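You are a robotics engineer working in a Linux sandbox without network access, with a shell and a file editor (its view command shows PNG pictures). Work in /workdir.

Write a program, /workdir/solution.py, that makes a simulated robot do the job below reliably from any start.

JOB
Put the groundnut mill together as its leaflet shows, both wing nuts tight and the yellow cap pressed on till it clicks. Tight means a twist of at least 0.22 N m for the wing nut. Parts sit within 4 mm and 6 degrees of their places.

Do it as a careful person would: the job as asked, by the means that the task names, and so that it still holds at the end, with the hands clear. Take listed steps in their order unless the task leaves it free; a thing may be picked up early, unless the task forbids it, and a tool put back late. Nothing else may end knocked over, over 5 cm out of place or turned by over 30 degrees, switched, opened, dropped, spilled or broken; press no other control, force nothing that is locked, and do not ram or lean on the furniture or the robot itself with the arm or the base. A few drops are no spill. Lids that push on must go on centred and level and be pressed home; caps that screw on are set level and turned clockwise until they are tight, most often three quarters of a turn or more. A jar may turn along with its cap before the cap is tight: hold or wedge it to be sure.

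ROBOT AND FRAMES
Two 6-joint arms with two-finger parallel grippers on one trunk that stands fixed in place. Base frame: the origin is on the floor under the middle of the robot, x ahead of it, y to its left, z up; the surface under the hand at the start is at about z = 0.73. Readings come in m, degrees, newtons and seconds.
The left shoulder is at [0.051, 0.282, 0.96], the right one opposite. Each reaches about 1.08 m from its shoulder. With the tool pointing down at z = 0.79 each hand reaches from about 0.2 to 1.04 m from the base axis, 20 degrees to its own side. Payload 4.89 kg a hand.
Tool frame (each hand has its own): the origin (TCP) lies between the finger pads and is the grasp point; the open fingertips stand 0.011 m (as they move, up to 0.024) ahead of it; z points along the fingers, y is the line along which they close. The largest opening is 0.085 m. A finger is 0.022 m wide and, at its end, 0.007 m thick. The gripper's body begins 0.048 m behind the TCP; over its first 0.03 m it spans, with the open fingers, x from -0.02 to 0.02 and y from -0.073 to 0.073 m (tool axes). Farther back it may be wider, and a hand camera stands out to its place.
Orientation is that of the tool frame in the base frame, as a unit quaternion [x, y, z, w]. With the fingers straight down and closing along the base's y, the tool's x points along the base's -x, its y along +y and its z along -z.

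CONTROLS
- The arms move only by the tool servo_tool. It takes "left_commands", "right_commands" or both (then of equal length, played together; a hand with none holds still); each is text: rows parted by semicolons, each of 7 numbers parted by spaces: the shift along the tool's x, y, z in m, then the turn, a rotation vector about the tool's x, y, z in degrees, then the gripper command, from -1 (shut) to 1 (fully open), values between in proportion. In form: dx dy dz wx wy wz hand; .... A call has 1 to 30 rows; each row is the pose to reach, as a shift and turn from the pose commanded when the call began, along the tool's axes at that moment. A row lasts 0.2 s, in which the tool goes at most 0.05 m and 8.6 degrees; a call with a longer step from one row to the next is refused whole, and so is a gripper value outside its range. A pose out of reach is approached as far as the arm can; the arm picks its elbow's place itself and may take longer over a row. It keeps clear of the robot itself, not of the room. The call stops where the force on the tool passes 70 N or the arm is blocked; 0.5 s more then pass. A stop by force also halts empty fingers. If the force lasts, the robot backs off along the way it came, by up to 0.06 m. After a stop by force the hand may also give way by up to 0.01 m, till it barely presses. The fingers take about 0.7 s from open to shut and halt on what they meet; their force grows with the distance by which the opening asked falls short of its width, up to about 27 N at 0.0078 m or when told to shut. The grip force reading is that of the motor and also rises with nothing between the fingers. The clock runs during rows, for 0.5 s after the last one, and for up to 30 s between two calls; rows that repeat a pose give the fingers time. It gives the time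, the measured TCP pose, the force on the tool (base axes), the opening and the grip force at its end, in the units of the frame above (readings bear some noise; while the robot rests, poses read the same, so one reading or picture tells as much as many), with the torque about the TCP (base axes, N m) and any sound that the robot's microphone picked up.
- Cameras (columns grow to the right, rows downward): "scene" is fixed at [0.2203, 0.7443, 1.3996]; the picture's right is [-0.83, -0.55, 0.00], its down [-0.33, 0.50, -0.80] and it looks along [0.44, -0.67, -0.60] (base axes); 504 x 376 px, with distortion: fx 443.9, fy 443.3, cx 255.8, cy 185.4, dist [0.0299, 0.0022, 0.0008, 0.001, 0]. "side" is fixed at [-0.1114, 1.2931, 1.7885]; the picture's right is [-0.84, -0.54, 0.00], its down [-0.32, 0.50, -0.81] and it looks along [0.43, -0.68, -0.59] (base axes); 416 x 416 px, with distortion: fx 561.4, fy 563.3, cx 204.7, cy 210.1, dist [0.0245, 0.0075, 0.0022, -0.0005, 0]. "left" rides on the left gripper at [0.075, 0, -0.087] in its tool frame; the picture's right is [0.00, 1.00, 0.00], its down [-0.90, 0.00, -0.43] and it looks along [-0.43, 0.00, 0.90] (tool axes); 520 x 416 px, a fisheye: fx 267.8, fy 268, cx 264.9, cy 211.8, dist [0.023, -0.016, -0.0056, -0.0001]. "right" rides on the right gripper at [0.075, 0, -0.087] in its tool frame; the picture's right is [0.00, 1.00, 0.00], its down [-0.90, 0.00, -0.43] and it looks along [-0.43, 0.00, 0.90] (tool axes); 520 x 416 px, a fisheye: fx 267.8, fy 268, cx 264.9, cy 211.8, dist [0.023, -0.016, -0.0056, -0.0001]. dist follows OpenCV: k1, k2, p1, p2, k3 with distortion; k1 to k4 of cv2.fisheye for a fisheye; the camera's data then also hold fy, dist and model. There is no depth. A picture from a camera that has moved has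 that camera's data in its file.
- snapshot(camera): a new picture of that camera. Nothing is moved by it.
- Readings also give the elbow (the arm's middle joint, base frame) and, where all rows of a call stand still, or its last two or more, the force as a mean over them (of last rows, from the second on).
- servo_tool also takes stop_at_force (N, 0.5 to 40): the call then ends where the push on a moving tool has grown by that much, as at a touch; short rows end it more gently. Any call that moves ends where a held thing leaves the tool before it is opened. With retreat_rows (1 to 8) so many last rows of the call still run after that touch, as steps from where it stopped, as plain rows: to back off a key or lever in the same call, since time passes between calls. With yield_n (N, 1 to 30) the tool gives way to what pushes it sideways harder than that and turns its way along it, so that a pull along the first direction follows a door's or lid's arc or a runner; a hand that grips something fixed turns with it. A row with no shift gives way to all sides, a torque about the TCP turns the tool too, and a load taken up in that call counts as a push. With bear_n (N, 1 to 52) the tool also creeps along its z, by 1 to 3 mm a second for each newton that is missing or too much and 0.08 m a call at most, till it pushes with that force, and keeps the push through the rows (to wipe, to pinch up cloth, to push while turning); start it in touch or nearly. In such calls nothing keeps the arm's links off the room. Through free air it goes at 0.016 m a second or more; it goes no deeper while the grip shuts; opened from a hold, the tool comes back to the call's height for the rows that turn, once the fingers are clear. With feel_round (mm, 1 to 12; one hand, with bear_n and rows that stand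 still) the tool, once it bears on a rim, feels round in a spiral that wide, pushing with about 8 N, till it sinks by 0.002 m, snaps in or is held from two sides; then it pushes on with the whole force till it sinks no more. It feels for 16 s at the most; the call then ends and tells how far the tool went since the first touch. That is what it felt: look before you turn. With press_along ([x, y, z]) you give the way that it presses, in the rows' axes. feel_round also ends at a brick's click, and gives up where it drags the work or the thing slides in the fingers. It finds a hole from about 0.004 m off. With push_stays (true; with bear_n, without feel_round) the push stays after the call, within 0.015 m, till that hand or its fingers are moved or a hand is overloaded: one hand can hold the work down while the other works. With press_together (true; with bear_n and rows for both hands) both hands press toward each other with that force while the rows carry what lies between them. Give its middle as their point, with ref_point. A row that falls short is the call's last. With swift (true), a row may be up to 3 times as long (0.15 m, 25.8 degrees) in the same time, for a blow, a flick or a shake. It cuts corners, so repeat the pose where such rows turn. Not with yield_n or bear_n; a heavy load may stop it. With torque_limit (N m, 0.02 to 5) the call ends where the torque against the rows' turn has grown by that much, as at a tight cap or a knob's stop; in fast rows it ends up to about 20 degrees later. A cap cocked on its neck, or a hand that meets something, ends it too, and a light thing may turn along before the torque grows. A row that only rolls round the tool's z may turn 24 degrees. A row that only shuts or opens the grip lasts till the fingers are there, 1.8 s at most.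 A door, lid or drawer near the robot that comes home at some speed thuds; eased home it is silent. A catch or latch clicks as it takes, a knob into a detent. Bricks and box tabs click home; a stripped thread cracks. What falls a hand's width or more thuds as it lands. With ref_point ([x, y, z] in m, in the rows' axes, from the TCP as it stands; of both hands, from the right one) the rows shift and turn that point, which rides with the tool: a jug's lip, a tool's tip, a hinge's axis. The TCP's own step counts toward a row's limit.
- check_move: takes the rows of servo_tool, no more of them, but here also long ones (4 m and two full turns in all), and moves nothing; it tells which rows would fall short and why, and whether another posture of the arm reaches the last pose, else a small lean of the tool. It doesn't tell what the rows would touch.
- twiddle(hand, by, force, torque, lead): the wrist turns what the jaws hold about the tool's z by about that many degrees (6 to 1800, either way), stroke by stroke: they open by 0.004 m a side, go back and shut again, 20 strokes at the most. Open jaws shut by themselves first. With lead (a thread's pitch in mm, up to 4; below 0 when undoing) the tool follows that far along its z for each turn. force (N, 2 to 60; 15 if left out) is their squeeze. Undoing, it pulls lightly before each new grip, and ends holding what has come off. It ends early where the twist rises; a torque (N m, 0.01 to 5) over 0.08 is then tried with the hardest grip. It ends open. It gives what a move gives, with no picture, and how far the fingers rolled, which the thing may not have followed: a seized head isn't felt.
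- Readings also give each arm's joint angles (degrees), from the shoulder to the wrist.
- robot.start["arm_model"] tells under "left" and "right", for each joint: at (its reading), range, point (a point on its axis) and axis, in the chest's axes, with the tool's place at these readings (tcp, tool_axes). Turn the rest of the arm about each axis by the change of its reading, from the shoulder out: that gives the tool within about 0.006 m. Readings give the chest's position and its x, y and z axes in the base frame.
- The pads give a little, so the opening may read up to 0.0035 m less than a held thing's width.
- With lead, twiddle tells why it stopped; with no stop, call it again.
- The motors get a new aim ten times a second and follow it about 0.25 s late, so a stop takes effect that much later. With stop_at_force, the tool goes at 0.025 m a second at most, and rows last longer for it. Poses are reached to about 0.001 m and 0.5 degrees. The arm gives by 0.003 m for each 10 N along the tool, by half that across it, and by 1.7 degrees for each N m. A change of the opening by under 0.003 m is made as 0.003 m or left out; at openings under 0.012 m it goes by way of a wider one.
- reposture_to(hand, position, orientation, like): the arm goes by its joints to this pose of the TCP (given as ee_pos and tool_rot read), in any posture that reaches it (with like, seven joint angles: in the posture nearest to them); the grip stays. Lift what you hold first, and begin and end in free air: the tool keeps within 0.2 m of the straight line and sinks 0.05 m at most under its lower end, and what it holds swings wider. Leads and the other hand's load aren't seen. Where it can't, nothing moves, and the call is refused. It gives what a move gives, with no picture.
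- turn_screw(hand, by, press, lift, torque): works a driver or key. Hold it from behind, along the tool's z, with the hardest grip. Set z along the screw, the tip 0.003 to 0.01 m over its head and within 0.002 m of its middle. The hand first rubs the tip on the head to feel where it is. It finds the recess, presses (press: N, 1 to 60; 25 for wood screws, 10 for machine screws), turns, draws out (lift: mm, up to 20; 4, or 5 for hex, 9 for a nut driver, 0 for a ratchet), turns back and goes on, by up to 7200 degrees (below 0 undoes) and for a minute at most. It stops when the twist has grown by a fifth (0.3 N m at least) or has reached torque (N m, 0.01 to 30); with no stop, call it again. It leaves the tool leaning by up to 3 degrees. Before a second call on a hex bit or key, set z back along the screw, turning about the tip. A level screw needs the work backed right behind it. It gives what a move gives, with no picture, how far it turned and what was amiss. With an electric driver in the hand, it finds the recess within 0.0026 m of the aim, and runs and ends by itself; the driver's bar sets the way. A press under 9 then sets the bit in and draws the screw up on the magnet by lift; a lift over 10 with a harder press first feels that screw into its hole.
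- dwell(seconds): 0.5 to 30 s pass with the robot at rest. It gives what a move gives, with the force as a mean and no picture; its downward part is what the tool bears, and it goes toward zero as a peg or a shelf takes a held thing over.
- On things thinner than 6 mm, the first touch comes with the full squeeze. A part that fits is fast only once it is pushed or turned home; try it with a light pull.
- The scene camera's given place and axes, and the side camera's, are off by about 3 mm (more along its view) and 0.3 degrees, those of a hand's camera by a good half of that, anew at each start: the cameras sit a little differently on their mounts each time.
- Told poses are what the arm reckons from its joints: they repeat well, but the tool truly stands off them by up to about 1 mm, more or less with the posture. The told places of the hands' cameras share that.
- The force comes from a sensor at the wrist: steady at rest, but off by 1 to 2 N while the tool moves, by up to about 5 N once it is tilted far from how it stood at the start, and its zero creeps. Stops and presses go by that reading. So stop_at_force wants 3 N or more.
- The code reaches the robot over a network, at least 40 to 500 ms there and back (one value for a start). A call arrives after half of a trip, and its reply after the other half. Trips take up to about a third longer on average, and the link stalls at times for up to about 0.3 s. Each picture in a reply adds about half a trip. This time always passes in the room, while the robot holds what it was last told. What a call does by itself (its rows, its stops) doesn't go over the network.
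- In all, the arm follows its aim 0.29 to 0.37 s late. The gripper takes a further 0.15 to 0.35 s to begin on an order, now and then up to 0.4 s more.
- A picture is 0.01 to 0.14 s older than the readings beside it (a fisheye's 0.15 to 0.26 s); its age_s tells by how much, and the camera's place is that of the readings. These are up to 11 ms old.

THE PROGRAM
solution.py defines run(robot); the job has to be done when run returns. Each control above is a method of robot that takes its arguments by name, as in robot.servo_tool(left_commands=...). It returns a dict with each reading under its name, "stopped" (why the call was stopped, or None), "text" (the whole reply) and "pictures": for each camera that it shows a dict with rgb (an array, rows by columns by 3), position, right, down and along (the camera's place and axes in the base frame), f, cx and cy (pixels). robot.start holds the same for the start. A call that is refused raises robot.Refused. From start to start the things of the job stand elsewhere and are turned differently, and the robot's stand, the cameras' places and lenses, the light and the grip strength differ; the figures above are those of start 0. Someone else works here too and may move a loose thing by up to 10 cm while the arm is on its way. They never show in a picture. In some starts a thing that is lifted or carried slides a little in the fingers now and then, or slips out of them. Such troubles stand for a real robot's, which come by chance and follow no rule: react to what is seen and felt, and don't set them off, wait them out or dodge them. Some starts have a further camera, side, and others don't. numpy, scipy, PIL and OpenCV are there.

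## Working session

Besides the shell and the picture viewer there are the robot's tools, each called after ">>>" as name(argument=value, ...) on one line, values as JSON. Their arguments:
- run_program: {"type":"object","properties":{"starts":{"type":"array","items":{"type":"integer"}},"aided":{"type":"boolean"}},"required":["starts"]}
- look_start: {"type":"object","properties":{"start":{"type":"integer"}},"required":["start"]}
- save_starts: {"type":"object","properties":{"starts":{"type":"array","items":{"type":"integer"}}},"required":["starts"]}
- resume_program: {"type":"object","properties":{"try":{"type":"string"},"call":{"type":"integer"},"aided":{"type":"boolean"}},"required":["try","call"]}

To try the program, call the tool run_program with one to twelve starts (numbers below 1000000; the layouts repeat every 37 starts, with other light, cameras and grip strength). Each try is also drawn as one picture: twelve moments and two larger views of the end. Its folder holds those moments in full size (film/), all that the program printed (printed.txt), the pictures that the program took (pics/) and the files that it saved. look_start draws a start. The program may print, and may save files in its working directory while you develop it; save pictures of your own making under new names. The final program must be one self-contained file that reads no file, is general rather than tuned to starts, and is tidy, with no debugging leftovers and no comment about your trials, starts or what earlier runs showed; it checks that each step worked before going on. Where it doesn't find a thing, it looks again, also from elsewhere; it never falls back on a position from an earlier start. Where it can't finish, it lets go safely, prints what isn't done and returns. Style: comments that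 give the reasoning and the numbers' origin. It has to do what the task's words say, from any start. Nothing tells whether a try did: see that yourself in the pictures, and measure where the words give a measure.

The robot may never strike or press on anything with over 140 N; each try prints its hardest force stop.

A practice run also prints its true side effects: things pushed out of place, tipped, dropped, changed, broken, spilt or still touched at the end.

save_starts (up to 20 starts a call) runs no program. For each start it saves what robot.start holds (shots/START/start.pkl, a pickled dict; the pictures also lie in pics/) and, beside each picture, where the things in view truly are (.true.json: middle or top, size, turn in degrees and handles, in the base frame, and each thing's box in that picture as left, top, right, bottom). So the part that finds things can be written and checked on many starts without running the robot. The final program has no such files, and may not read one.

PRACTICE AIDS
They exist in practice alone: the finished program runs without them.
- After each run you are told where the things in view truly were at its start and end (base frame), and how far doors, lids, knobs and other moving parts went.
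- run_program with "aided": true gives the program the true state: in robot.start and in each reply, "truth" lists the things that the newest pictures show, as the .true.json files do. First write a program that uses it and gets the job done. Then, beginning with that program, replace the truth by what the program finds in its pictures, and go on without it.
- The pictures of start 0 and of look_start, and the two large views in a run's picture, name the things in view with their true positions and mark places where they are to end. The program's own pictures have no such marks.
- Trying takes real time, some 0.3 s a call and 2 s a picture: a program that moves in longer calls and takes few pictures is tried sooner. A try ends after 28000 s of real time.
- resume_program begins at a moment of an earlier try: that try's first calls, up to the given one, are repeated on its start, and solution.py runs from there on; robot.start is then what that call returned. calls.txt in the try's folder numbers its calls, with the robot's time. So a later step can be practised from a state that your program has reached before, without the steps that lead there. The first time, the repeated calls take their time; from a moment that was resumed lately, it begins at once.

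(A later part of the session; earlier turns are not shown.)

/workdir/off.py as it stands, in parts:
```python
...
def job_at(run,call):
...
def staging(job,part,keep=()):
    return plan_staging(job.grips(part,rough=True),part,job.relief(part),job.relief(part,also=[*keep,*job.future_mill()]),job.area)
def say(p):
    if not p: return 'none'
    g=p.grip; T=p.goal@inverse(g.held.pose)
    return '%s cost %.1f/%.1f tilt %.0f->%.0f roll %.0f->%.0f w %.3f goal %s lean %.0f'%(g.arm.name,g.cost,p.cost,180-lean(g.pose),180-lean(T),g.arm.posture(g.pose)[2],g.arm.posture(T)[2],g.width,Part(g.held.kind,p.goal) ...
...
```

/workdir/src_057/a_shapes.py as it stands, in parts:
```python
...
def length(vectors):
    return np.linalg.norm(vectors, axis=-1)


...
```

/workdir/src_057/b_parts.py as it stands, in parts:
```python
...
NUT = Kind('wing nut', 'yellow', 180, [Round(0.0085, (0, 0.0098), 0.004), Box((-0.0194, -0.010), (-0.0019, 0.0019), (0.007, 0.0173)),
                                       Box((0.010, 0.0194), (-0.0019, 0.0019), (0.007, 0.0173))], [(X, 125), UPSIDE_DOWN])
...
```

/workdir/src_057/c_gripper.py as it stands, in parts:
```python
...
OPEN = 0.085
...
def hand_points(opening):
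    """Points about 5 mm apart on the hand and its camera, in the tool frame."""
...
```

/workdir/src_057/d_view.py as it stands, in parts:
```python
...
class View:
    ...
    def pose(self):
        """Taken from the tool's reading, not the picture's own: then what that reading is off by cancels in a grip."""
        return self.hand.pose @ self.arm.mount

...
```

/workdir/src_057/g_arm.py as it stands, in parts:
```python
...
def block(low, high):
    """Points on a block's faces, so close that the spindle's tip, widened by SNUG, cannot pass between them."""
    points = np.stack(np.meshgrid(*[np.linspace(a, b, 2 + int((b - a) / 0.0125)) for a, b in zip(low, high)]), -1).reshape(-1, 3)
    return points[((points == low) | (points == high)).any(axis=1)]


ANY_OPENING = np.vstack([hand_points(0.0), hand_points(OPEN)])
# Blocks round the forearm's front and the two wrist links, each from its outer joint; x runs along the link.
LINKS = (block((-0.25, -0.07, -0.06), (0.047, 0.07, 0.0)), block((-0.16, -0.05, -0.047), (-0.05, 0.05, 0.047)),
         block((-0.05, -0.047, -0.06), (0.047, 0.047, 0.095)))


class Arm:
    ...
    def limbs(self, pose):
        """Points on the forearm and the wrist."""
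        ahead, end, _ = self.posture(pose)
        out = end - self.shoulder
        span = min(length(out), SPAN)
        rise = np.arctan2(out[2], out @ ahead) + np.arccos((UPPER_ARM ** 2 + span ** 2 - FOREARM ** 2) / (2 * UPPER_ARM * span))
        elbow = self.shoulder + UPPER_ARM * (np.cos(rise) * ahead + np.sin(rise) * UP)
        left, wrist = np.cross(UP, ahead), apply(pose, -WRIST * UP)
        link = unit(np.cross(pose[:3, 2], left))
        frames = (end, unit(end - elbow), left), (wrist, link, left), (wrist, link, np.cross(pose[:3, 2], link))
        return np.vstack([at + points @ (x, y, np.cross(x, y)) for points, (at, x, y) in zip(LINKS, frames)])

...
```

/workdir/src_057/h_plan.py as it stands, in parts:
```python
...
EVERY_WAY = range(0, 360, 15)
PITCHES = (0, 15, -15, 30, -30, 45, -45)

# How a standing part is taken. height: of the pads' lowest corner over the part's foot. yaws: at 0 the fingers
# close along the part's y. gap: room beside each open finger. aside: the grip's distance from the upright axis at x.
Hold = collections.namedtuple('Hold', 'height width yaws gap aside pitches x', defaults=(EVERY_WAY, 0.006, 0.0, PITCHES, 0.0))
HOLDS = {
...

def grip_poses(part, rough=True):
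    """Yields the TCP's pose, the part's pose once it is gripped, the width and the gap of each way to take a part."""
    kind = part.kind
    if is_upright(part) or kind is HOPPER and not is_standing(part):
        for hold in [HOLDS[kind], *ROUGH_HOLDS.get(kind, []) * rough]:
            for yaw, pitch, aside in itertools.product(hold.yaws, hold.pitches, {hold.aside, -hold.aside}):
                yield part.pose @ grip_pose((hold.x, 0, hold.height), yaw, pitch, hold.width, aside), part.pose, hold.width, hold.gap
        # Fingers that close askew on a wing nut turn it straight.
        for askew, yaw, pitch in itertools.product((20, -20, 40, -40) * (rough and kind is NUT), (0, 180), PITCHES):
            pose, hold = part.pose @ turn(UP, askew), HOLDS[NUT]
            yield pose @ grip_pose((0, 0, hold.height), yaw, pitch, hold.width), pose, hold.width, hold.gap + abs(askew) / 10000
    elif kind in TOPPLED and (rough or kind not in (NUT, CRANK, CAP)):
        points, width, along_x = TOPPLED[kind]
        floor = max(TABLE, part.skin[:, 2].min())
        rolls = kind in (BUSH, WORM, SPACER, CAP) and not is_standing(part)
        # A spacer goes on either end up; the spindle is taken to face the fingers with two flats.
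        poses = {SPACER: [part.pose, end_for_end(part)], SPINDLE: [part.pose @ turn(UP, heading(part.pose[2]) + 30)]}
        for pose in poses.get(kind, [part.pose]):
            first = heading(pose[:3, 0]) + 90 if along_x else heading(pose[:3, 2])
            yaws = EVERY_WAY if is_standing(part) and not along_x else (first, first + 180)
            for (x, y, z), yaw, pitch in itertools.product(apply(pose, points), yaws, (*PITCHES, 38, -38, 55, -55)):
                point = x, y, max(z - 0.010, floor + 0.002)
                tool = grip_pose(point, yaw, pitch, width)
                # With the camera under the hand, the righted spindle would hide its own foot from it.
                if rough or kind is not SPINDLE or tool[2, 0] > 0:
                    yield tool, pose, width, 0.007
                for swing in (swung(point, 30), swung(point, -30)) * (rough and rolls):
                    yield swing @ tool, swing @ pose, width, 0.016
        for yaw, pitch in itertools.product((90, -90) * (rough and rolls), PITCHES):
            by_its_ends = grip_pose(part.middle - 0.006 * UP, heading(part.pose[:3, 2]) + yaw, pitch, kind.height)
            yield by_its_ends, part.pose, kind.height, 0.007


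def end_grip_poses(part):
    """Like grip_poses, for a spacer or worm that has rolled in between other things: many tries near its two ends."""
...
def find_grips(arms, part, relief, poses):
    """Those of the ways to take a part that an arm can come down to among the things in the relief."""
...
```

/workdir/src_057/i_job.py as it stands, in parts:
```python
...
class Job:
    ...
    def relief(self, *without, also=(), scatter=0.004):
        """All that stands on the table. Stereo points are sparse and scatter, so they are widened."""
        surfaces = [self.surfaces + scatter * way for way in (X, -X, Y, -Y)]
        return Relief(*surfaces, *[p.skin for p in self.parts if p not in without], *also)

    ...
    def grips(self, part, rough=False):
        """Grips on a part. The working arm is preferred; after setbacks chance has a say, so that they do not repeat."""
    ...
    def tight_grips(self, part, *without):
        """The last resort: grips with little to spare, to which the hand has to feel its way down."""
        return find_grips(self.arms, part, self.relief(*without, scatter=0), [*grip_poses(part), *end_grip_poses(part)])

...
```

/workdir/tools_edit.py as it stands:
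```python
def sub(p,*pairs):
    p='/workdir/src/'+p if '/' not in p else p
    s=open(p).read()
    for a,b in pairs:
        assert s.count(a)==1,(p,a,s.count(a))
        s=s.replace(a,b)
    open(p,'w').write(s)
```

```bash
cd /workdir; cat > e1.py <<'EOF'
from tools_edit import sub
sub('g_arm.py',
('''ANY_OPENING = np.vstack([hand_points(0.0), hand_points(OPEN)])
# Blocks round the forearm's front and the two wrist links, each from its outer joint; x runs along the link.
LINKS = (block((-0.25, -0.07, -0.06), (0.047, 0.07, 0.0)), block((-0.16, -0.05, -0.047), (-0.05, 0.05, 0.047)),
         block((-0.05, -0.047, -0.06), (0.047, 0.047, 0.095)))
''','''def drum(low, high, radius):
    """Like block, for a cylinder along x."""
    points = block((low, -radius, -radius), (high, radius, radius))
    points[:, 1:] *= radius / np.maximum(length(points[:, 1:]), radius)[:, None]
    return points


ANY_OPENING = np.vstack([hand_points(0.0), hand_points(OPEN)])
# Solids round the forearm's front and the two wrist links, each from its outer joint; x runs along the link.
LINKS = block((-0.25, -0.07, -0.06), (0.047, 0.07, 0.0)), drum(-0.16, -0.03, 0.047), drum(-0.06, 0.095, 0.047)
'''),
('''(wrist, link, left), (wrist, link, np.cross(pose[:3, 2], link))''','''(wrist, link, left), (wrist, pose[:3, 2], link)'''))
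sub('h_plan.py',
('''PITCHES = (0, 15, -15, 30, -30, 45, -45)
''','''PITCHES, FINE_PITCHES = (0, 15, -15, 30, -30, 45, -45), range(-45, 46, 3)
'''),
('''defaults=(EVERY_WAY, 0.006, 0.0, PITCHES, 0.0))''','''defaults=(EVERY_WAY, 0.006, 0.0, None, 0.0))'''),
('''def grip_poses(part, rough=True):''','''def grip_poses(part, rough=True, pitches=PITCHES):'''),
('''itertools.product(hold.yaws, hold.pitches, {hold.aside, -hold.aside})''','''itertools.product(hold.yaws, hold.pitches or pitches, {hold.aside, -hold.aside})'''),
('''(rough and kind is NUT), (0, 180), PITCHES):''','''(rough and kind is NUT), (0, 180), pitches):'''),
('''(*PITCHES, 38, -38, 55, -55)''','''(*pitches, 38, -38, 55, -55)'''),
('''(rough and rolls), PITCHES):''','''(rough and rolls), pitches):'''))
sub('i_job.py',
('''        return find_grips(self.arms, part, self.relief(*without, scatter=0), [*grip_poses(part), *end_grip_poses(part)])''',
'''        poses = [*grip_poses(part, pitches=FINE_PITCHES), *end_grip_poses(part)]
        return find_grips(self.arms, part, self.relief(*without, scatter=0), poses)'''))
EOF
python3 e1.py; cat > t_451b.py <<'EOF'
from off import *
import time
for call in (54,166,268,489):
  job=job_at('057_start451',call)
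  for part in job.hemmed_in:
    t=time.time(); g=job.grips(part,rough=True); print(call,part.kind.name,len(g),time.time()-t)
    print(say(staging(job,part)))
EOF
python3 t_451b.py; python3 lg.py 057 450 870 1130 | cut -c1-210
```

```text
54 wing nut 3 0.14328598976135254
left cost 3.0/6.9 tilt 30->30 roll 148->85 w 0.016 goal [0.795  0.23   0.7387] lean 0
166 wing nut 2 0.12109184265136719
left cost 2.3/4.9 tilt 30->30 roll 148->138 w 0.016 goal [0.81   0.23   0.7387] lean 0
268 wing nut 2 0.12181568145751953
left cost 2.3/4.9 tilt 30->30 roll 148->138 w 0.016 goal [0.81   0.23   0.7387] lean 0
489 wing nut 2 0.4421360492706299
left cost 3.1/5.0 tilt 21->21 roll -33->-42 w 0.016 goal [0.81   0.23   0.7387] lean 0
 870.9 . 352 l 5 [0.8386 0.1199 0.8374] roll -50.6 tilt 15.0 w 0.0175 F [-0.9, 0.6, -1.0] tw 0.02
 876.8 . 353 l 25 [0.8474 -0.0628 1.0009] roll -43.9 tilt 15.0 w 0.0175 F [-0.9, 0.1, -0.5] tw 0.00
 878.3 . 354 l 3 [0.8488 -0.0617 0.9975] roll -44.0 tilt 15.0 w 0.0175 F [-0.9, -0.5, -0.6] tw -0.01
 878.3 LOAD spacer [0.8501 -0.065 0.9568] sup 0.44 moved [-0.4 0.4 0.3] rot [-0. -0.3 0.] ERR [0.1 0. -0.2] tilt 0/0.4 why 0.44 [101]
 878.3 TARGET base [0.8552 0.0029 0.8232] sup 0.28 moved [-0.4 0.2 0.] rot [0. 0. -0.3] ERR [0.2 -0.1 0.2] yaw -0.5 tilt 0/0.0 [101]
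 880.9 . 356 l 6 [0.8475 -0.0615 0.9978] roll -43.9 tilt 14.7 w 0.0175 F [0.0, -0.3, -0.2] tw -0.01
 887.8 . 357 l 30 [0.8484 -0.0623 0.9085] roll -43.4 tilt 14.6 w 0.0175 F [-0.5, -0.1, -0.5] tw -0.02 [S]
 890.3 . 358 l 9 [0.8483 -0.0622 0.8929] roll -43.9 tilt 14.4 w 0.0175 F [-0.3, -0.1, 1.1] tw -0.01 [S] ['F']
 890.3 LOWERED foot 0.0902 through 0.093
 892.4 . 359 l 4 [0.8483 -0.0623 0.8928] roll -43.9 tilt 14.4 w 0.0296 F [-0.2, 0.1, -0.1] tw -0.01
 893.9 . 360 l 3 [0.8483 -0.0621 0.9175] roll -43.9 tilt 14.4 w 0.0296 F [-0.2, 0.0, -0.6] tw -0.00
 896.2 . 361 l 7 [0.8482 -0.0625 0.997] roll -43.8 tilt 14.4 w 0.0296 F [0.0, -0.4, -0.8] tw 0.01
 900.1 . 362 l 10 [0.8243 0.0191 0.9968] roll -85.1 tilt 0.2 w 0.0850 F [0.4, 0.2, 0.1] tw -0.02
 903.6 . 364 l 11 [0.8242 0.019 0.9967] roll 94.8 tilt 0.2 w 0.0850 F [-0.2, 0.5, -0.2] tw -0.02
 903.6 MILL base [0.8557 0.0033 0.8232] sup 0.33 moved [0.2 0.6 0.] rot [0. 0. 0.1] ERR [0.7 0.3 0.2] yaw -0.1 tilt 0/0.0 [102, 103]
 903.6 REFIT spindle [0.8555 0.0022 0.8514] sup 0.38 moved [-0.2 -0.7 0.] rot [0. 0. -0.2] ERR [-0.5 -0.8 -0.6] yaw 0.0 tilt 0/0.0 [102, 103]
 903.6 SEATED spacer [0.8482 -0.0637 0.8521] sup 0.47 moved [-1.5 0.7 0.2] rot [0. 0. 0.] ERR [-0.8 0.3 -0.9] tilt 0/0.0 colour 0.5243 [102, 103]
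 903.6 STEP 365 advance 10 spacer
 903.6 PLAN spacer [0.9399 -0.2345 0.7619] right cost 1.7/3.1 tilt 15->15 roll -3->2 rise 0.019 goal [0.8617 0.071 0.82]
 906.8 . 366 l 5 [0.8243 0.019 1.0226] roll 94.8 tilt 0.2 w 0.0850 F [-0.1, -0.5, -0.2] tw -0.01
 913.7 . 367 l 30 [0.4478 0.499 1.0788] roll -31.4 tilt 0.3 w 0.0850 F [0.1, 0.0, -0.3] tw -0.02
 920.6 . 368 r 30 [0.8251 -0.0136 1.0122] roll 85.0 tilt 0.2 w 0.0850 F [-0.4, -0.5, 0.4] tw -0.02
 922.2 . 369 r 3 [0.8246 -0.0127 0.997] roll 85.1 tilt 0.3 w 0.0850 F [-0.4, -0.1, 0.1] tw -0.03
 925.7 . 371 r 11 [0.8247 -0.0129 0.9966] roll -94.8 tilt 0.3 w 0.0850 F [-0.5, 0.1, 0.0] tw -0.01
 925.7 MILL base [0.8551 0.0018 0.8232] sup 0.34 moved [-0.6 -1.5 0.] rot [0. 0. -0.1] ERR [0.1 -1.2 0.2] yaw -0.1 tilt 0/0.0 [104, 105]
 925.7 REFIT spindle [0.8558 0.002 0.8514] sup 0.49 moved [0.9 1.3 0.] rot [0. 0. 0.9] ERR [-0.2 -1. -0.6] yaw 0.9 tilt 0/0.0 [104, 105]
 925.7 PLAN spacer [0.9399 -0.2345 0.7619] right cost 1.0/3.0 tilt 15->15 roll 12->17 rise 0.000 goal [0.8612 0.0696 0.82]
 931.8 . 373 r 16 [0.9361 -0.236 0.9976] roll 12.0 tilt 15.1 w 0.0296 F [-0.4, 0.6, -0.2] tw -0.00
 934.6 . 374 r 9 [0.9367 -0.2354 0.8387] roll 12.1 tilt 14.9 w 0.0296 F [-0.1, 0.0, -0.2] tw -0.02
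 934.6 REFIT spacer [0.9338 -0.2305 0.7619] sup 0.69 moved [-6.1 4. 0.] rot [0. 0. 0.] ERR [-2.2 -0.5 -0.1] tilt 0/0.0 [106]
 934.6 PLAN spacer [0.9338 -0.2305 0.7619] right cost 1.0/3.0 tilt 15->15 roll 12->17 rise 0.000 goal [0.8612 0.0696 0.82]
 937.6 . 376 r 5 [0.9313 -0.2315 0.84] roll 11.8 tilt 14.9 w 0.0296 F [0.1, 0.4, -0.6] tw -0.01
 937.6 REFIT spacer [0.9342 -0.2305 0.7619] sup 0.70 moved [0.4 0. 0.] rot [0. 0. 0.] ERR [-1.8 -0.5 -0.1] tilt 0/0.0 [107]
 940.2 . 378 r 6 [0.9315 -0.2304 0.8393] roll 11.8 tilt 14.9 w 0.0296 F [-0.3, 0.0, 0.2] tw -0.03
 943.1 . 379 r 10 [0.9311 -0.2311 0.8025] roll 12.1 tilt 15.1 w 0.0296 F [-0.6, 0.2, 0.0] tw -0.02 [S]
 945.5 . 380 r 4 [0.931 -0.2311 0.8027] roll 12.1 tilt 15.1 w 0.0183 F [-0.5, 0.2, 0.0] tw -0.02
 947.4 . 381 r 4 [0.9313 -0.2311 0.8259] roll 12.1 tilt 15.1 w 0.0183 F [-0.2, 0.0, -0.5] tw -0.00
 953.8 . 382 r 27 [0.8588 0.0669 1.002] roll 17.5 tilt 15.0 w 0.0175 F [-0.1, -0.4, -0.3] tw -0.01
 955.3 . 383 r 3 [0.8588 0.0671 0.9973] roll 17.5 tilt 15.0 w 0.0175 F [-0.2, 0.3, 0.2] tw -0.01
 955.3 LOAD spacer [0.8616 0.0691 0.9567] sup 0.58 moved [-0.2 -0.5 -0.1] rot [0. -0.8 -0.] ERR [-1.4 0.1 -1.3] tilt 1/0.8 why 0.57 [108]
 955.3 TARGET base [0.8541 0.0022 0.8232] sup 0.43 moved [-1. 0.4 0.] rot [0. 0. 0.4] ERR [-0.9 -0.8 0.2] yaw 0.3 tilt 0/0.0 [108]
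 957.9 . 385 r 6 [0.8595 0.0678 0.9974] roll 17.9 tilt 14.3 w 0.0175 F [-0.5, 0.0, -0.2] tw 0.00
 959.9 . 386 r 30 [0.8594 0.0676 0.9876] roll 17.9 tilt 14.3 w 0.0175 F [-0.4, 0.2, -0.6] tw 0.00 [S] ['F']
 959.9 LOWERED foot 0.185 through 0.0934
 972.8 . 387 r 3 [0.8585 0.0691 0.908] roll 17.9 tilt 14.1 w 0.0175 F [-6.7, 0.7, 1.5] tw -0.03 [feel]
 975.5 . 388 r 9 [0.8584 0.069 0.8923] roll 17.9 tilt 14.3 w 0.0175 F [-7.3, 0.5, 7.3] tw 0.00 [S]
 975.5 LOWERED foot 0.0897 through 0.0934
 978.2 . 389 r 4 [0.8583 0.0689 0.8924] roll 17.8 tilt 14.3 w 0.0296 F [-0.2, 0.1, 0.2] tw 0.01
 979.8 . 390 r 3 [0.8602 0.0683 0.9128] roll 17.9 tilt 14.3 w 0.0296 F [-0.2, 0.1, -0.5] tw 0.01
 982.2 . 391 r 7 [0.8593 0.0682 0.9968] roll 17.9 tilt 14.3 w 0.0296 F [-0.2, 0.2, -0.2] tw -0.00
 986.3 . 392 r 13 [0.8241 -0.015 0.9971] roll 85.0 tilt 0.4 w 0.0850 F [-0.1, -0.1, -0.1] tw -0.01
 989.8 . 394 r 11 [0.8239 -0.0149 0.9968] roll -95.4 tilt 0.3 w 0.0850 F [-0.5, 0.1, 0.2] tw -0.01
 989.8 MILL base [0.8527 0.0023 0.8232] sup 0.33 moved [-2.4 0.5 0.] rot [0. 0. 0.8] ERR [-2.3 -0.7 0.2] yaw 0.7 tilt 0/0.0 [109, 110]
 989.8 REFIT spindle [0.8558 0.0022 0.8514] sup 0.53 moved [2.4 -0.3 0.] rot [0. 0. -0.1] ERR [-0.2 -0.8 -0.6] yaw 1.5 tilt 0/0.0 [109, 110]
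 989.8 SEATED spacer [0.8614 0.0721 0.8485] sup 0.63 moved [3.6 2. -3.4] rot [0. 0. -0.] ERR [0.4 0.1 -4.5] tilt 0/0.0 colour 0.494 [109, 110]
 989.8 STEP 395 advance 11 bridge
 989.8 PLAN bridge [0.5986 0.023 0.7356] right cost 1.0/2.0 tilt 15->15 roll 66->70 rise 0.000 goal [0.8527 0.0023 0.885]
 997.5 . 396 r 26 [0.5992 0.0196 0.9971] roll 65.8 tilt 15.4 w 0.0445 F [0.1, 0.1, 0.3] tw 0.00
1000.6 . 397 r 11 [0.5976 0.0196 0.792] roll 65.7 tilt 14.6 w 0.0445 F [-0.1, -0.4, 0.5] tw -0.02
1000.6 REFIT bridge [0.5999 0.0241 0.7356] sup 0.60 moved [1.2 1.1 0.] rot [0. 0. 0.3] ERR [-0.1 -0.9 -0.4] yaw 0.0 tilt 0/0.0 [111]
1003.3 . 399 r 6 [0.6004 0.0214 0.7918] roll 66.3 tilt 15.1 w 0.0445 F [-0.1, -0.1, 0.9] tw -0.00
1006.0 . 400 r 9 [0.6 0.0215 0.7575] roll 65.8 tilt 15.2 w 0.0445 F [-0.3, -0.2, 0.5] tw -0.00 [S]
1008.1 . 401 r 4 [0.5997 0.0214 0.7575] roll 65.8 tilt 15.2 w 0.0316 F [0.0, -0.3, 0.4] tw -0.01
1010.0 . 402 r 4 [0.5997 0.0214 0.769] roll 65.8 tilt 15.2 w 0.0316 F [0.0, -0.3, -2.4] tw 0.01
1016.0 . 403 r 25 [0.8526 0.0007 0.9915] roll 69.4 tilt 15.2 w 0.0316 F [-0.2, -0.3, -1.8] tw 0.01
1017.5 . 404 r 3 [0.8522 -0.0002 0.9891] roll 69.4 tilt 15.2 w 0.0316 F [0.1, 0.1, -1.9] tw -0.00
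1017.5 LOAD bridge [0.8525 0.0029 0.9663] sup 0.62 moved [-0.2 -0.1 0.9] rot [0. 0.6 0.] ERR [-0.5 -0.1 -1.7] yaw -0.3 tilt 0/0.6 why 0.62 [112]
1017.5 TARGET base [0.8556 0.0011 0.8232] sup 0.46 moved [2.9 -1.2 0.] rot [0. 0. -0.7] ERR [0.6 -1.9 0.2] yaw -0.1 tilt 0/0.0 [112]
1020.1 . 406 r 6 [0.8524 -0.0016 0.9889] roll 69.3 tilt 15.6 w 0.0316 F [-0.2, 0.0, -1.4] tw -0.01
1023.6 . 407 r 13 [0.853 -0.0009 0.9569] roll 69.7 tilt 15.6 w 0.0316 F [-0.1, 0.5, -1.9] tw -0.01 [S]
1025.5 . 408 r 5 [0.8521 -0.0013 0.9491] roll 69.4 tilt 15.9 w 0.0316 F [0.3, 0.5, -1.9] tw 0.00 [S]
1027.5 . 409 r 5 [0.8531 -0.0009 0.9431] roll 69.5 tilt 15.8 w 0.0316 F [0.3, 0.3, -1.6] tw -0.00 [S] ['F']
1027.5 LOAD bridge [0.8535 0.0025 0.9201] sup 0.63 moved [0. -0. 0.2] rot [0. 0.1 0.] ERR [-0.5 -0.5 -1.9] yaw -0.4 tilt 1/0.3 why 0.63 [113]
1029.7 . 411 r 4 [0.8537 -0.0009 0.9401] roll 69.4 tilt 16.1 w 0.0316 F [1.5, 2.0, 0.6] tw 0.02 [S]
1029.7 LOAD bridge [0.8542 0.0027 0.9172] sup 0.63 moved [-0.1 -0. 0.] rot [0. -1.5 0.1] ERR [-0.8 -0.3 -1.8] yaw 0.4 tilt 2/1.8 why 0.63 [114]
1029.7 LOWERED foot 0.1813 through 0.158
1032.5 . 413 r 13 [0.8542 -0.0009 0.9286] roll 69.2 tilt 16.0 w 0.0316 F [-0.3, 0.4, 0.9] tw 0.01 [S] ['F']
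1032.5 LOWERED foot 0.1698 through 0.158
1034.0 . 414 r 9 [0.8544 -0.0009 0.9284] roll 69.3 tilt 16.2 w 0.0316 F [-0.2, 0.1, -1.6] tw -0.05 [S] ['F']
1034.0 LOWERED foot 0.1696 through 0.167
1034.0 NUDGE why [0. 0.0667 0.4] [0. 0.0267 0.2]
1040.0 . 415 r 25 [0.8539 0.0003 0.989] roll 69.2 tilt 14.0 w 0.0316 F [-0.1, 0.4, -2.5] tw 0.01 [S]
1040.0 LOAD bridge [0.8542 0.0034 0.966] sup 0.47 moved [-0.3 -0. 0.] rot [0.4 -4.6 0.1] ERR [-0.8 0.4 -2.] yaw 0.3 tilt 5/4.2 why 0.63 [115]
1040.0 TARGET base [0.8559 0.0014 0.8232] sup 0.49 moved [3.1 -0.9 0.] rot [0. 0. -0.7] ERR [0.9 -1.6 0.2] yaw -0.1 tilt 0/0.0 [115]
1042.6 . 417 r 6 [0.8527 0.0014 0.9898] roll 68.9 tilt 10.1 w 0.0316 F [-0.4, -0.1, -1.8] tw -0.03
1046.1 . 418 r 13 [0.8525 0.001 0.9571] roll 68.9 tilt 9.6 w 0.0316 F [-0.3, 0.1, -1.8] tw -0.02 [S]
1048.1 . 419 r 5 [0.8525 0.0005 0.9498] roll 68.9 tilt 9.8 w 0.0316 F [0.3, 0.3, -1.6] tw -0.01 [S]
1050.2 . 420 r 5 [0.8538 0.0011 0.9425] roll 68.9 tilt 10.1 w 0.0316 F [0.8, 0.8, 0.0] tw 0.04 [S]
1050.2 LOAD bridge [0.854 0.0025 0.9194] sup 0.64 moved [0.1 -0. -0.1] rot [-0. -0.1 0.] ERR [-0. -0.5 -1.6] yaw -0.2 tilt 1/0.4 why 0.64 [116]
1052.3 . 422 r 4 [0.8535 0.0011 0.941] roll 68.9 tilt 10.1 w 0.0316 F [4.5, 2.2, 2.0] tw 0.01 [S]
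1052.3 LOAD bridge [0.8537 0.0026 0.9178] sup 0.64 moved [-0.1 -0. 0.1] rot [0. -1.3 0.1] ERR [-0.3 -0.4 -1.2] yaw -0.3 tilt 2/1.7 why 0.64 [117]
1052.3 LOWERED foot 0.182 through 0.158
1054.8 . 424 r 13 [0.8542 0.0007 0.9314] roll 68.7 tilt 10.0 w 0.0316 F [3.2, -0.1, -3.6] tw -0.05 [S] ['F']
1054.8 LOWERED foot 0.1724 through 0.158
1056.4 . 425 r 10 [0.8543 0.0007 0.9313] roll 68.7 tilt 10.1 w 0.0316 F [3.6, 0.2, -0.5] tw 0.02 [S] ['F']
1056.4 LOWERED foot 0.1723 through 0.167
1056.4 NUDGE why [1. 0.2 -0.7] [0.4 0.1067 -0.15]
1058.6 . 426 r 24 [0.8542 0.001 0.9329] roll 68.3 tilt 8.2 w 0.0316 F [-0.3, 0.2, -5.8] tw 0.01 [S] ['F']
1058.6 RETRY why the bridge does not go in
1058.6 STEP 426 recover 11 bridge
1060.3 . 427 r 5 [0.8539 0.0006 0.9338] roll 68.4 tilt 8.2 w 0.0316 F [-0.7, -0.5, -7.5] tw 0.06 [S] ['F']
1061.7 . 428 r 30 [0.8543 0.001 0.9321] roll 68.3 tilt 8.5 w 0.0316 F [-0.8, -0.3, -1.7] tw 0.10 [S] ['F']
1063.8 . 429 r 4 [0.8537 0.0014 0.9324] roll 68.2 tilt 8.5 w 0.0460 F [-0.3, 0.1, 0.0] tw -0.01
1065.3 . 430 r 3 [0.8534 0.0015 0.9572] roll 68.2 tilt 8.5 w 0.0460 F [-0.2, 0.3, -0.1] tw 0.02
1065.3 RETRY why the right hand met something
1065.3 STEP 430 recover 11 bridge
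1067.0 . 431 r 4 [0.8532 0.0014 0.9895] roll 68.2 tilt 9.2 w 0.0460 F [-0.6, -0.2, 0.0] tw 0.01
1069.3 . 432 r 7 [0.8222 -0.0142 0.9966] roll 84.9 tilt 0.2 w 0.0850 F [0.0, 0.5, -0.4] tw -0.01
1072.9 . 434 r 11 [0.8223 -0.0143 0.9966] roll -94.8 tilt 0.2 w 0.0850 F [-0.5, -0.1, -0.4] tw 0.01
1072.9 MILL base [0.8526 0.0021 0.8232] sup 0.33 moved [-0.1 -0.3 0.] rot [0. 0. -0.4] ERR [-2.4 -0.9 0.2] yaw 0.3 tilt 0/0.0 [118, 119]
1072.9 REFIT spindle [0.855 0.0017 0.8514] sup 0.27 moved [-0.7 -0.2 0.] rot [0. 0. 0.6] ERR [0. -1.3 -0.6] yaw 1.8 tilt 0/0.0 [118, 119]
1072.9 SEATED bridge [0.8554 0.0023 0.8967] sup 0.38 moved [2.8 0.2 5.8] rot [0. 0. -0.3] ERR [0.4 0.3 -13.3] yaw 0.0 tilt 9/0.0 colour 0.7215 [118, 119]
1072.9 SEATED bridge [0.8551 0.0025 0.9055] sup 0.56 moved [2.4 0.5 14.7] rot [8.3 2.3 -0.1] ERR [0.1 0.5 -4.5] yaw -0.0 tilt 9/8.6 colour 0.7417 [118, 119]
1072.9 STEP 435 advance 11 bridge
1072.9 PLAN bridge [0.8551 0.0025 0.9055] right cost 2.5/3.5 tilt 23->15 roll 71->69 rise 0.000 goal [0.8526 0.0021 0.885]
1080.6 . 436 r 25 [0.8552 -0.0031 0.997] roll 71.0 tilt 23.4 w 0.0441 F [-0.1, 0.1, 0.4] tw 0.00
1082.3 . 437 r 4 [0.8558 -0.0033 0.9613] roll 71.0 tilt 23.2 w 0.0441 F [0.2, 0.3, 0.6] tw 0.01
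1082.3 REFIT bridge [0.8547 0.0039 0.9055] sup 0.52 moved [-0.4 1.4 0.] rot [-0. 0. 0.1] ERR [-0.3 1.9 -4.5] yaw 0.1 tilt 9/8.6 [120]
1085.0 . 439 r 6 [0.8553 -0.002 0.9612] roll 71.0 tilt 23.4 w 0.0441 F [-0.1, 0.0, 0.9] tw 0.00
1087.7 . 440 r 9 [0.8552 -0.0019 0.9263] roll 70.9 tilt 23.2 w 0.0437 F [-0.4, 0.1, 0.7] tw 0.00 [S]
1089.8 . 441 r 4 [0.8552 -0.0021 0.9263] roll 70.8 tilt 22.9 w 0.0320 F [0.3, 0.5, 0.6] tw 0.01
1092.1 . 442 r 6 [0.8565 -0.0022 0.9931] roll 70.9 tilt 23.0 w 0.0105 F [0.6, 0.7, -10.3] tw -0.05
1094.4 . 443 r 7 [0.8523 -0.0004 0.9913] roll 69.2 tilt 14.8 w 0.0105 F [0.0, 1.5, -11.4] tw -0.00
1096.0 . 444 r 3 [0.8525 -0.0004 0.9888] roll 69.1 tilt 14.8 w 0.0105 F [0.3, 2.1, -10.2] tw -0.01
1096.0 LOAD bridge [0.8535 -0.0009 0.9681] sup 0.11 moved [3.2 -1. -1.6] rot [0.3 4.8 1.2] ERR [-0.5 -1.9 44.1] yaw -0.8 tilt 2/4.7 why 0.20 [121]
1096.0 TARGET base [0.855 0.0013 0.8232] sup 0.47 moved [2.4 -0.8 0.] rot [0. 0. -0.3] ERR [0. -1.7 0.2] yaw 0.0 tilt 0/0.0 [121]
1098.7 . 446 r 6 [0.851 -0.0001 0.9864] roll 70.4 tilt 19.2 w 0.0105 F [1.6, 1.2, -10.4] tw -0.04
1100.3 . 447 r 13 [0.8518 0.0001 0.9857] roll 70.5 tilt 19.2 w 0.0105 F [0.6, 1.5, -11.0] tw -0.02 [S] ['F']
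1103.7 . 448 r 18 [0.8519 0.0011 0.9573] roll 71.0 tilt 19.5 w 0.0105 F [2.4, 1.4, -10.2] tw -0.02 [S] ['F']
1103.7 LOAD bridge [0.8511 0.0018 0.9313] sup 0.08 moved [2.3 2. 4.9] rot [0.2 2.9 0.4] ERR [-2.9 -0.2 19.3] yaw -1.1 tilt 9/2.9 why 0.20 [122]
1103.7 NUDGE why [0.5333 0.1333 0.] [0.2133 0.0533 0.]
1108.5 . 450 r 17 [0.8515 -0.0012 0.9913] roll 71.4 tilt 22.1 w 0.0105 F [0.0, 0.8, -12.0] tw 0.01 [S]
1108.5 LOAD bridge [0.8506 0.0007 0.9646] sup 0.11 moved [0.3 0. 0.6] rot [0.1 -0.6 0.2] ERR [-1.4 -1.3 38.6] yaw -2.4 tilt 1/0.4 why 0.14 [123]
1108.5 RETRY why the bridge has shifted in the fingers
1108.5 STEP 451 recover 11 bridge
1110.9 . 452 r 4 [0.8517 -0.0015 0.9949] roll 71.5 tilt 22.2 w 0.0105 F [0.2, 0.5, -12.2] tw 0.01 [S]
1114.2 . 453 r 26 [0.8146 -0.0077 0.9926] roll 71.5 tilt 22.2 w 0.0117 F [7.6, 1.7, -12.4] tw -0.15 [S] ['F']
1115.6 . 454 r 30 [0.815 -0.0079 0.9923] roll 71.7 tilt 22.2 w 0.0117 F [7.9, 1.6, -11.8] tw -0.14 [S] ['F']
1118.2 . 455 r 4 [0.8144 -0.0072 0.9933] roll 71.3 tilt 22.1 w 0.0265 F [-0.2, 0.5, 0.2] tw 0.00
1119.8 . 456 r 3 [0.8115 -0.0074 1.018] roll 72.0 tilt 22.3 w 0.0265 F [-0.1, -0.1, -0.4] tw 0.02
1119.8 RETRY why the right hand met something
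1119.8 STEP 456 recover 11 bridge
1123.1 . 457 r 8 [0.8219 -0.0147 1.0176] roll 84.8 tilt 0.2 w 0.0850 F [-0.8, 0.2, 0.1] tw 0.01
1124.7 . 458 r 3 [0.8219 -0.0145 0.9975] roll 84.8 tilt 0.2 w 0.0850 F [-0.8, 0.1, -0.1] tw 0.00
1128.2 . 460 r 11 [0.8218 -0.0146 0.9976] roll -94.9 tilt 0.1 w 0.0850 F [-1.2, -0.2, -0.2] tw -0.01
1128.2 MILL base [0.8523 0.0021 0.8232] sup 0.38 moved [-0.4 -0. 0.] rot [0. 0. 0.6] ERR [-2.7 -0.9 0.2] yaw 0.8 tilt 0/0.0 [124, 125]
1128.2 REFIT spindle [0.8538 0.0008 0.8514] sup 0.10 moved [-0.8 -0.9 0.] rot [0. 0. -0.] ERR [8.8 -1.2 0.4] yaw 6.3 tilt 26/0.0 [124, 125]
1128.2 SEATED bridge [0.8512 0.0018 0.8897] sup 0.18 moved [-1. -0.3 -1.1] rot [0. 0. -7.3] ERR [21.2 0.8 6.7] yaw -5.5 tilt 17/0.0 colour 0.0956 [124, 125]
1128.2 SEATED bridge [0.8516 0.0025 0.9074] sup 0.19 moved [-0.7 0.4 16.5] rot [-1.8 -0.8 -0.] ERR [21.6 1.5 24.4] yaw 1.8 tilt 17/2.0 colour 0.0286 [124, 125]
```

```bash
cd /workdir; cat src/d_view.py; cat dev.py | head -60
```

```text
# --------------------------------------------------------------------------------------- pictures

class Part:
    """A shape at a pose."""

    def __init__(self, kind, pose):
        self.kind, self.pose = kind, pose
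        self.studied = False  # seen from close by

    @property
    def middle(self):
        return apply(self.pose, (self.kind.low + self.kind.high) / 2)

    @property
    def skin(self):
        return apply(self.pose, self.kind.skin)

    def distance(self, points):
        return self.kind.distance(apply(inverse(self.pose), points))

    def hides(self, points, eye):
        back = inverse(self.pose)
        return self.kind.hides(apply(back, points), apply(back, eye))


def camera_pose(picture):
    T = shift(*picture['position'])
    u, _, v = np.linalg.svd(np.column_stack([picture[k] for k in ('right', 'down', 'along')]))
    T[:3, :3] = u @ v
    return T


def sample(image, pixels):
    """The image's values at pixels (an array of rows by columns by 2); 0 outside it."""
    return cv2.remap(image, pixels.astype(np.float32), None, cv2.INTER_LINEAR)


COLOURS = ('dark', 'steel', 'dark in shade', 'steel in shade', 'red', 'blue', 'yellow')


class View:
    """A picture from a hand camera."""

    def __init__(self, picture, arm):
        self.arm = arm
        self.focal, self.centre = np.array([picture['f'], picture['fy']]), np.array([picture['cx'], picture['cy']])
        self.bend = np.r_[picture['dist'][3::-1], 1]
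        self.hand = Part(gripper(arm.opening), arm.pose)
        self.rgb = cv2.GaussianBlur(picture['rgb'].astype(np.float32), (0, 0), 0.6)

    @property
    def pose(self):
        """Taken from the tool's reading, not the picture's own: then what that reading is off by cancels in a grip."""
        return self.hand.pose @ self.arm.mount

    @property
    def eye(self):
        return self.pose[:3, 3]

    def project(self, points):
        p = apply(inverse(self.pose), points)
        r = length(p[..., :2]) + 1e-12
        angle = np.minimum(np.arctan2(r, p[..., 2]), 1.4)
        return self.centre + self.focal * p[..., :2] * (angle * np.polyval(self.bend, angle ** 2) / r)[..., None]

    def shows(self, pixels):
        """The fisheye's picture is a circle of about 1.04 rad, cut by the sensor's sides."""
        size = np.array(self.rgb.shape[1::-1])
        return (length((pixels - self.centre) / self.focal) < 1.0) & np.all((pixels > 4) & (pixels < size - 5), axis=-1)

    def unscreened(self):
        """1 at the pixels that show the room, 0 at the fingers and outside the lens's circle."""
        rows, columns = self.rgb.shape[:2]
        pixels = np.stack(np.meshgrid(np.arange(2, columns, 4), np.arange(2, rows, 4)), -1)
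        angles = (pixels - self.centre) / self.focal
        rays = np.dstack([angles * np.sinc(length(angles) / np.pi)[..., None], np.cos(length(angles))])
        screened = self.hand.hides(apply(self.pose, 0.25 * rays.reshape(-1, 3)), self.eye).reshape(rays.shape[:2])
        free = ndimage.binary_erosion(~screened, iterations=2, border_value=1) & self.shows(pixels)
        return cv2.resize(free.astype(np.float32), (columns, rows), interpolation=cv2.INTER_NEAREST)

    def colours(self):
        """How well each pixel matches each of COLOURS (0 to 255), and last whether it shows the room.

        Light and colour cast change, so colours are taken relative to the table's wood in the same picture.
        """
        table = self.project(grid((0.58, -0.1, TABLE), (0.92, 0.45, TABLE), 0.006)[:, :, 0])
        seen = sample(self.unscreened, table) > 0.5
        if seen.sum() > 300:
            self.arm.wood = np.median(sample(self.rgb, table)[seen], axis=0)
        r, g, b = np.moveaxis(np.log((self.rgb + 8) / (self.arm.wood + 8)), -1, 0)
        light, cool = (r + g + b) / 3, b - r

        def ramp(value, zero, one):
            return np.clip((value - zero) / (one - zero), 0, 1)

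        # Each ramp spans the gap between the wood and the parts of that colour. Wood in deep shade can pass for
        # dark or steel, so these have a second ramp, further out.
        blue = ramp(cool, 0.7, 1.0)
        match = {'red': ramp(r - g, 0.2, 0.4), 'blue': blue,
                 'yellow': ramp(g - b - np.maximum(r - g, 0) / 2, 0.12, 0.3),
                 'dark': ramp(cool - 0.6 * light, 0.25, 0.5) * ramp(light, 0.15, -0.1) * ramp(cool, -0.08, 0.12) * (1 - blue),
                 'steel': ramp(cool, 0.12, 0.28) * ramp(light, -0.7, -0.4) * (1 - blue)}
        match['dark in shade'] = match['dark'] * ramp(cool - 0.6 * light, 0.5, 0.8)
        match['steel in shade'] = match['steel'] * ramp(cool, 0.27, 0.42)
        return np.dstack([np.rint(255 * m * self.unscreened).astype(np.uint8) for m in (*map(match.get, COLOURS), 1)])

    def colours_at(self, points):
        return sample(self.colours, self.project(points)) / np.float32(255)

    def screen(self, part):
        """From now on the view tells nothing about what lies behind the part."""
        cv2.fillConvexPoly(self.unscreened, cv2.convexHull(self.project(part.skin).astype(np.int32)), 0)
        self.colours[self.unscreened == 0] = 0


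STEP = 0.5  # px between the samples across an edge
CLEAR_EDGE = 8.0  # grey levels per px: well over wood grain and noise, well under a part's outline
SEEN = 0.2  # least share of a part's edges that the pictures show where the part really is


class Edges:
    """A part's visible edges in some views, with how sharply each picture changes across them."""

    def __init__(self, part, views, others=(), reach=3.0):
        self.offsets = np.arange(-reach, reach + STEP / 2, STEP)
        self.none = np.empty((0, 3)), np.empty((0, 3)), np.empty((0, len(self.offsets)))
        self.points, self.slopes, self.profiles = map(np.vstack, zip(self.none, *[self.read(part, view, others) for view in views]))

    def read(self, part, view, others):
        eye = apply(inverse(part.pose), view.eye)
        local, directions = part.kind.edges(eye)
        points, directions = apply(part.pose, local), directions @ part.pose[:3, :3].T
        pixels = view.project(points)
        along = view.project(points + 1e-4 * directions) - pixels
        k = np.flatnonzero(view.shows(pixels) & (length(along) * length(points - view.eye) > 1e-4 * 0.3 * view.focal[0]))
        for screen in (view.hand, part, *others):
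            k = k[~screen.hides(points[k], view.eye)]
        if not len(k):
            return self.none
        points, pixels, along = points[k], pixels[k], unit(along[k])
        across = along[:, ::-1] * (1, -1)
        slopes = np.stack([((view.project(points + 1e-4 * e) - pixels) * across).sum(1) / 1e-4 for e in np.eye(3)], 1)
        line = pixels[:, None] + self.offsets[:, None] * across[:, None]

        def change(way):
            return length(sample(view.rgb, line + 0.7 * way[:, None]) - sample(view.rgb, line - 0.7 * way[:, None])) / 2.4

        # An edge that runs another way than the model's changes the picture along the model's edge, too.
        return points, slopes, np.maximum(change(across) - 0.7 * change(along), 0)

    def motion(self, frame):
        """px that each edge moves across itself per metre and radian of a step in the given frame."""
        axes = frame[:3, :3]
        return np.hstack([self.slopes @ axes, np.cross(self.points - frame[:3, 3], self.slopes) @ axes])

    def peaks(self):
        """For each edge the offset (px) of the nearest sharp change in the picture, and its weight (0 to 1)."""
        p = self.profiles
        before, at, after = p[:, :-2], p[:, 1:-1], p[:, 2:]
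        weight = at ** 2 / (at ** 2 + CLEAR_EDGE ** 2) * ((at > before) & (at >= after))
        k = np.argmax(weight * np.exp(-self.offsets[1:-1] ** 2 / 4), axis=1)
        before, at, after, weight = (a[np.arange(len(k)), k] for a in (before, at, after, weight))
        return self.offsets[1:-1][k] + STEP * (after - before) / np.maximum(4 * at - 2 * before - 2 * after, 1e-6) * (weight > 0), weight

    def support(self):
        """The share of the edges that the pictures show where the model has them."""
        offset, weight = self.peaks()
        return (weight * np.exp(-offset ** 2 / 2)).sum() / (len(weight) + 8)


def solve(motion, offset, weight):
    """Robust least squares for a step, in units of its expected size."""
    step = np.zeros(motion.shape[1])
    for tolerance in (2.0, 1.2, 0.8, 0.6):
        w = weight / (1 + ((motion @ step - offset) / tolerance) ** 2) ** 2
        step = np.linalg.solve(motion.T @ (w[:, None] * motion) + np.eye(len(step)), motion.T @ (w * offset))
    return step


def search(edges, motion):
    """The step that puts most edges on sharp changes: random steps, drawn ever closer round the best."""
    random = np.random.default_rng(0)
    every = slice(None, None, 1 + len(motion) // 500)
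    motion, profiles = motion[every], edges.profiles[every]
    profiles = profiles ** 2 / (profiles ** 2 + (1.5 * CLEAR_EDGE) ** 2)
    mean, spread = np.zeros(motion.shape[1]), np.eye(motion.shape[1])
    for blur in (1.5, 1.0, 0.6, 0.4):
        smooth = ndimage.gaussian_filter1d(profiles, blur / STEP, axis=1)
        steps = np.vstack([mean, random.multivariate_normal(mean, spread, 700)])
        k = np.clip(np.rint((steps @ motion.T - edges.offsets[0]) / STEP).astype(int), 0, len(edges.offsets) - 1)
        merit = smooth[np.arange(len(motion)), k].mean(1) - 0.002 * (steps ** 2).sum(1)
        best = steps[np.argsort(-merit)[:40]]
        mean, spread = best[:5].mean(0), np.cov(best.T) + 1e-4 * np.eye(len(mean))
    return mean


def fit(part, views, play, others=(), frame=None, wide=True):
    """Moves the part to where the views show its edges, and returns their support.

    play is the expected size of the shifts along, and the turns about, the axes of frame
    (level axes at the part's middle, if none is given).
    """
    frame = shift(*part.middle) if frame is None else frame
    play = np.r_[play[:3], np.radians(play[3:])]
    free = np.flatnonzero(play)
    for stage in ('search', 'refine', 'refine')[not wide:]:
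        edges = Edges(part, views, others, 12.0 if stage == 'search' else 3.0)
        if len(edges.points) < 12:
            return 0.0
        motion = (edges.motion(frame) * play)[:, free]
        step = np.zeros(6)
        step[free] = search(edges, motion) if stage == 'search' else solve(motion, *edges.peaks())
        moved = nudge(frame, step * play)
        part.pose, frame = moved @ inverse(frame) @ part.pose, moved
    return Edges(part, views, others).support()


def best_fit(tries, *arguments):
    """Fits each of the tries; returns the best support and its part."""
    return max(((fit(part, *arguments), part) for part in tries), key=lambda result: result[0])


def calibrate(views):
    """Corrects an arm's camera mount by where it sees its own open fingers, which are alike in all the views."""
    view = copy.copy(views[0])
    view.rgb, view.hand = np.median([v.rgb for v in views], axis=0), Part(FINGER_EDGES, view.hand.pose)
    fingers = Part(FINGER_EDGES, view.hand.pose)
    if fit(fingers, [view], (0.002, 0.002, 0.002, 0, 0, 0), frame=view.pose) > SEEN:
        view.arm.mount = inverse(fingers.pose) @ view.pose
import sys,pickle,glob,time,json
def source(upto='x'):
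    return ''.join(open(f).read() for f in sorted(glob.glob('/workdir/src/*.py')) if f.split('/')[-1][0]<=upto)
def note(*a,**k): pass
exec(compile(source(),'solution','exec'))
from cam import save,tile,load
np.set_printoptions(precision=4,suppress=True,linewidth=200)
KINDS={'mill base':BASE,'paste pan':PAN,'spindle bush':BUSH,'mill spindle':SPINDLE,'grinding burr':BURR,'feed worm':WORM,'post spacer':SPACER,'grinding plate':PLATE,'mill hopper':HOPPER,'mill bridge':BRIDGE,'wing nut':NUT,'mill crank':CRANK,'spindle cap':CAP}
def true_pose(t):
    k=KINDS[t['name']]; mid=(k.low+k.high)/2
    T=shift(*t['centre'])@turn(UP,t['yaw'])
    if t['tilt']>5: return T@turn(Y,t['tilt'])@shift(*-mid)
    T=T@shift(*-mid); T[2,3]=t['foot_top_z'][0]
    return T
def all_truth(ds):
    out={}
    for d in ds:
        for t in d['truth'] or []:
            if t['name'] in KINDS: out[(t['name'],tuple(t['centre']))]=t
    return list(out.values())
class FakeArm:
    def __init__(s,name):
        s.name=name; s.wood=np.array([165,125,108.]); s.opening=0.085; s.mount_error=np.eye(4)
        s.mount=np.eye(4); a=unit(np.array([-0.4305,0,0.9026])); s.mount[:3,:3]=np.c_[Y,np.cross(a,Y),a]; s.mount[:3,3]=[0.0751,0,-0.0877]
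def survey_data(start,run='023'):
    ds=[load(f'{run}_start{start}/'[:-1]+'','s%02d'%k) if 0 else pickle.load(open(f'/workdir/runs/{run}_start{start}/s%02d.pkl'%k,'rb')) for k in range(16)]
    arms=[FakeArm('left'),FakeArm('right')]
    views=[]
    for k,d in enumerate(ds):
        a=arms[k//8]; a.pose=shift(*d['p']); a.pose[:3,:3]=Rotation.from_quat(d['q']).as_matrix(); views.append(View(d['pic'],a))
    return views,all_truth(ds),arms
STARTS=[1,2,3,5,6,8,15,16,18,25,29,36]
def draw(parts,view,focus=None,size=400,gamma=1,others=()):
    pts=[]
    for p in parts:
        e=Edges(p,[view],others); 
        if len(e.points): pts.append(view.project(e.points))
    if not pts: return np.zeros((size,size,3),np.uint8)
    uv=np.vstack(pts); c=(uv.min(0)+uv.max(0))/2; half=max((uv.max(0)-uv.min(0)).max()/2+6,12)
    s=size/(2*half); M=np.array([[s,0,size/2-s*c[0]],[0,s,size/2-s*c[1]]])
    im=cv2.warpAffine(view.rgb,M,(size,size),flags=cv2.INTER_CUBIC); im=(255*(im.clip(0,255)/255)**gamma).astype(np.uint8)
    for u in uv@M[:,:2].T+M[:,2]: cv2.circle(im,tuple(np.round(u).astype(int)),1,(0,255,0),-1)
    return np.ascontiguousarray(im[::-1,::-1])
ARMS={}
def view_of(run,n,error=None):
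    d=pickle.load(open(f'/workdir/runs/{run}/v%03d.pkl'%n,'rb')); pic=d['pic']; pic['rgb']=cv2.imdecode(pic['rgb'],1)
    a=ARMS.setdefault((run,d['arm']),FakeArm(d['arm'])); a.pose=d['pose']; a.opening=d['opening']
    if 'mount' in d and error!='keep': a.mount=d['mount']
    v=View(pic,a); v.truth=d['truth']; v.id=n; return v
def records(run): return pickle.load(open(f'/workdir/runs/{run}/records.pkl','rb'))
BYNAME={k.name:k for k in [*KINDS.values(),HOLDER]}
def parts_of(l): return [Part(BYNAME[n],T) for n,T in l or []]
NAMES={k.name:n for n,k in KINDS.items()}
def truth_of(part,views):
    c=[t for v in views for t in v.truth if t['name']==NAMES.get(part.kind.name)]
    return min(c,key=lambda t:length(part.middle-t['centre'])) if c else None
def calibrate_run(run):
    V=[view_of(run,n,'keep') for n in range(1,21)]
    for name in ('left','right'): calibrate([v for v in V if v.arm.name==name])
```

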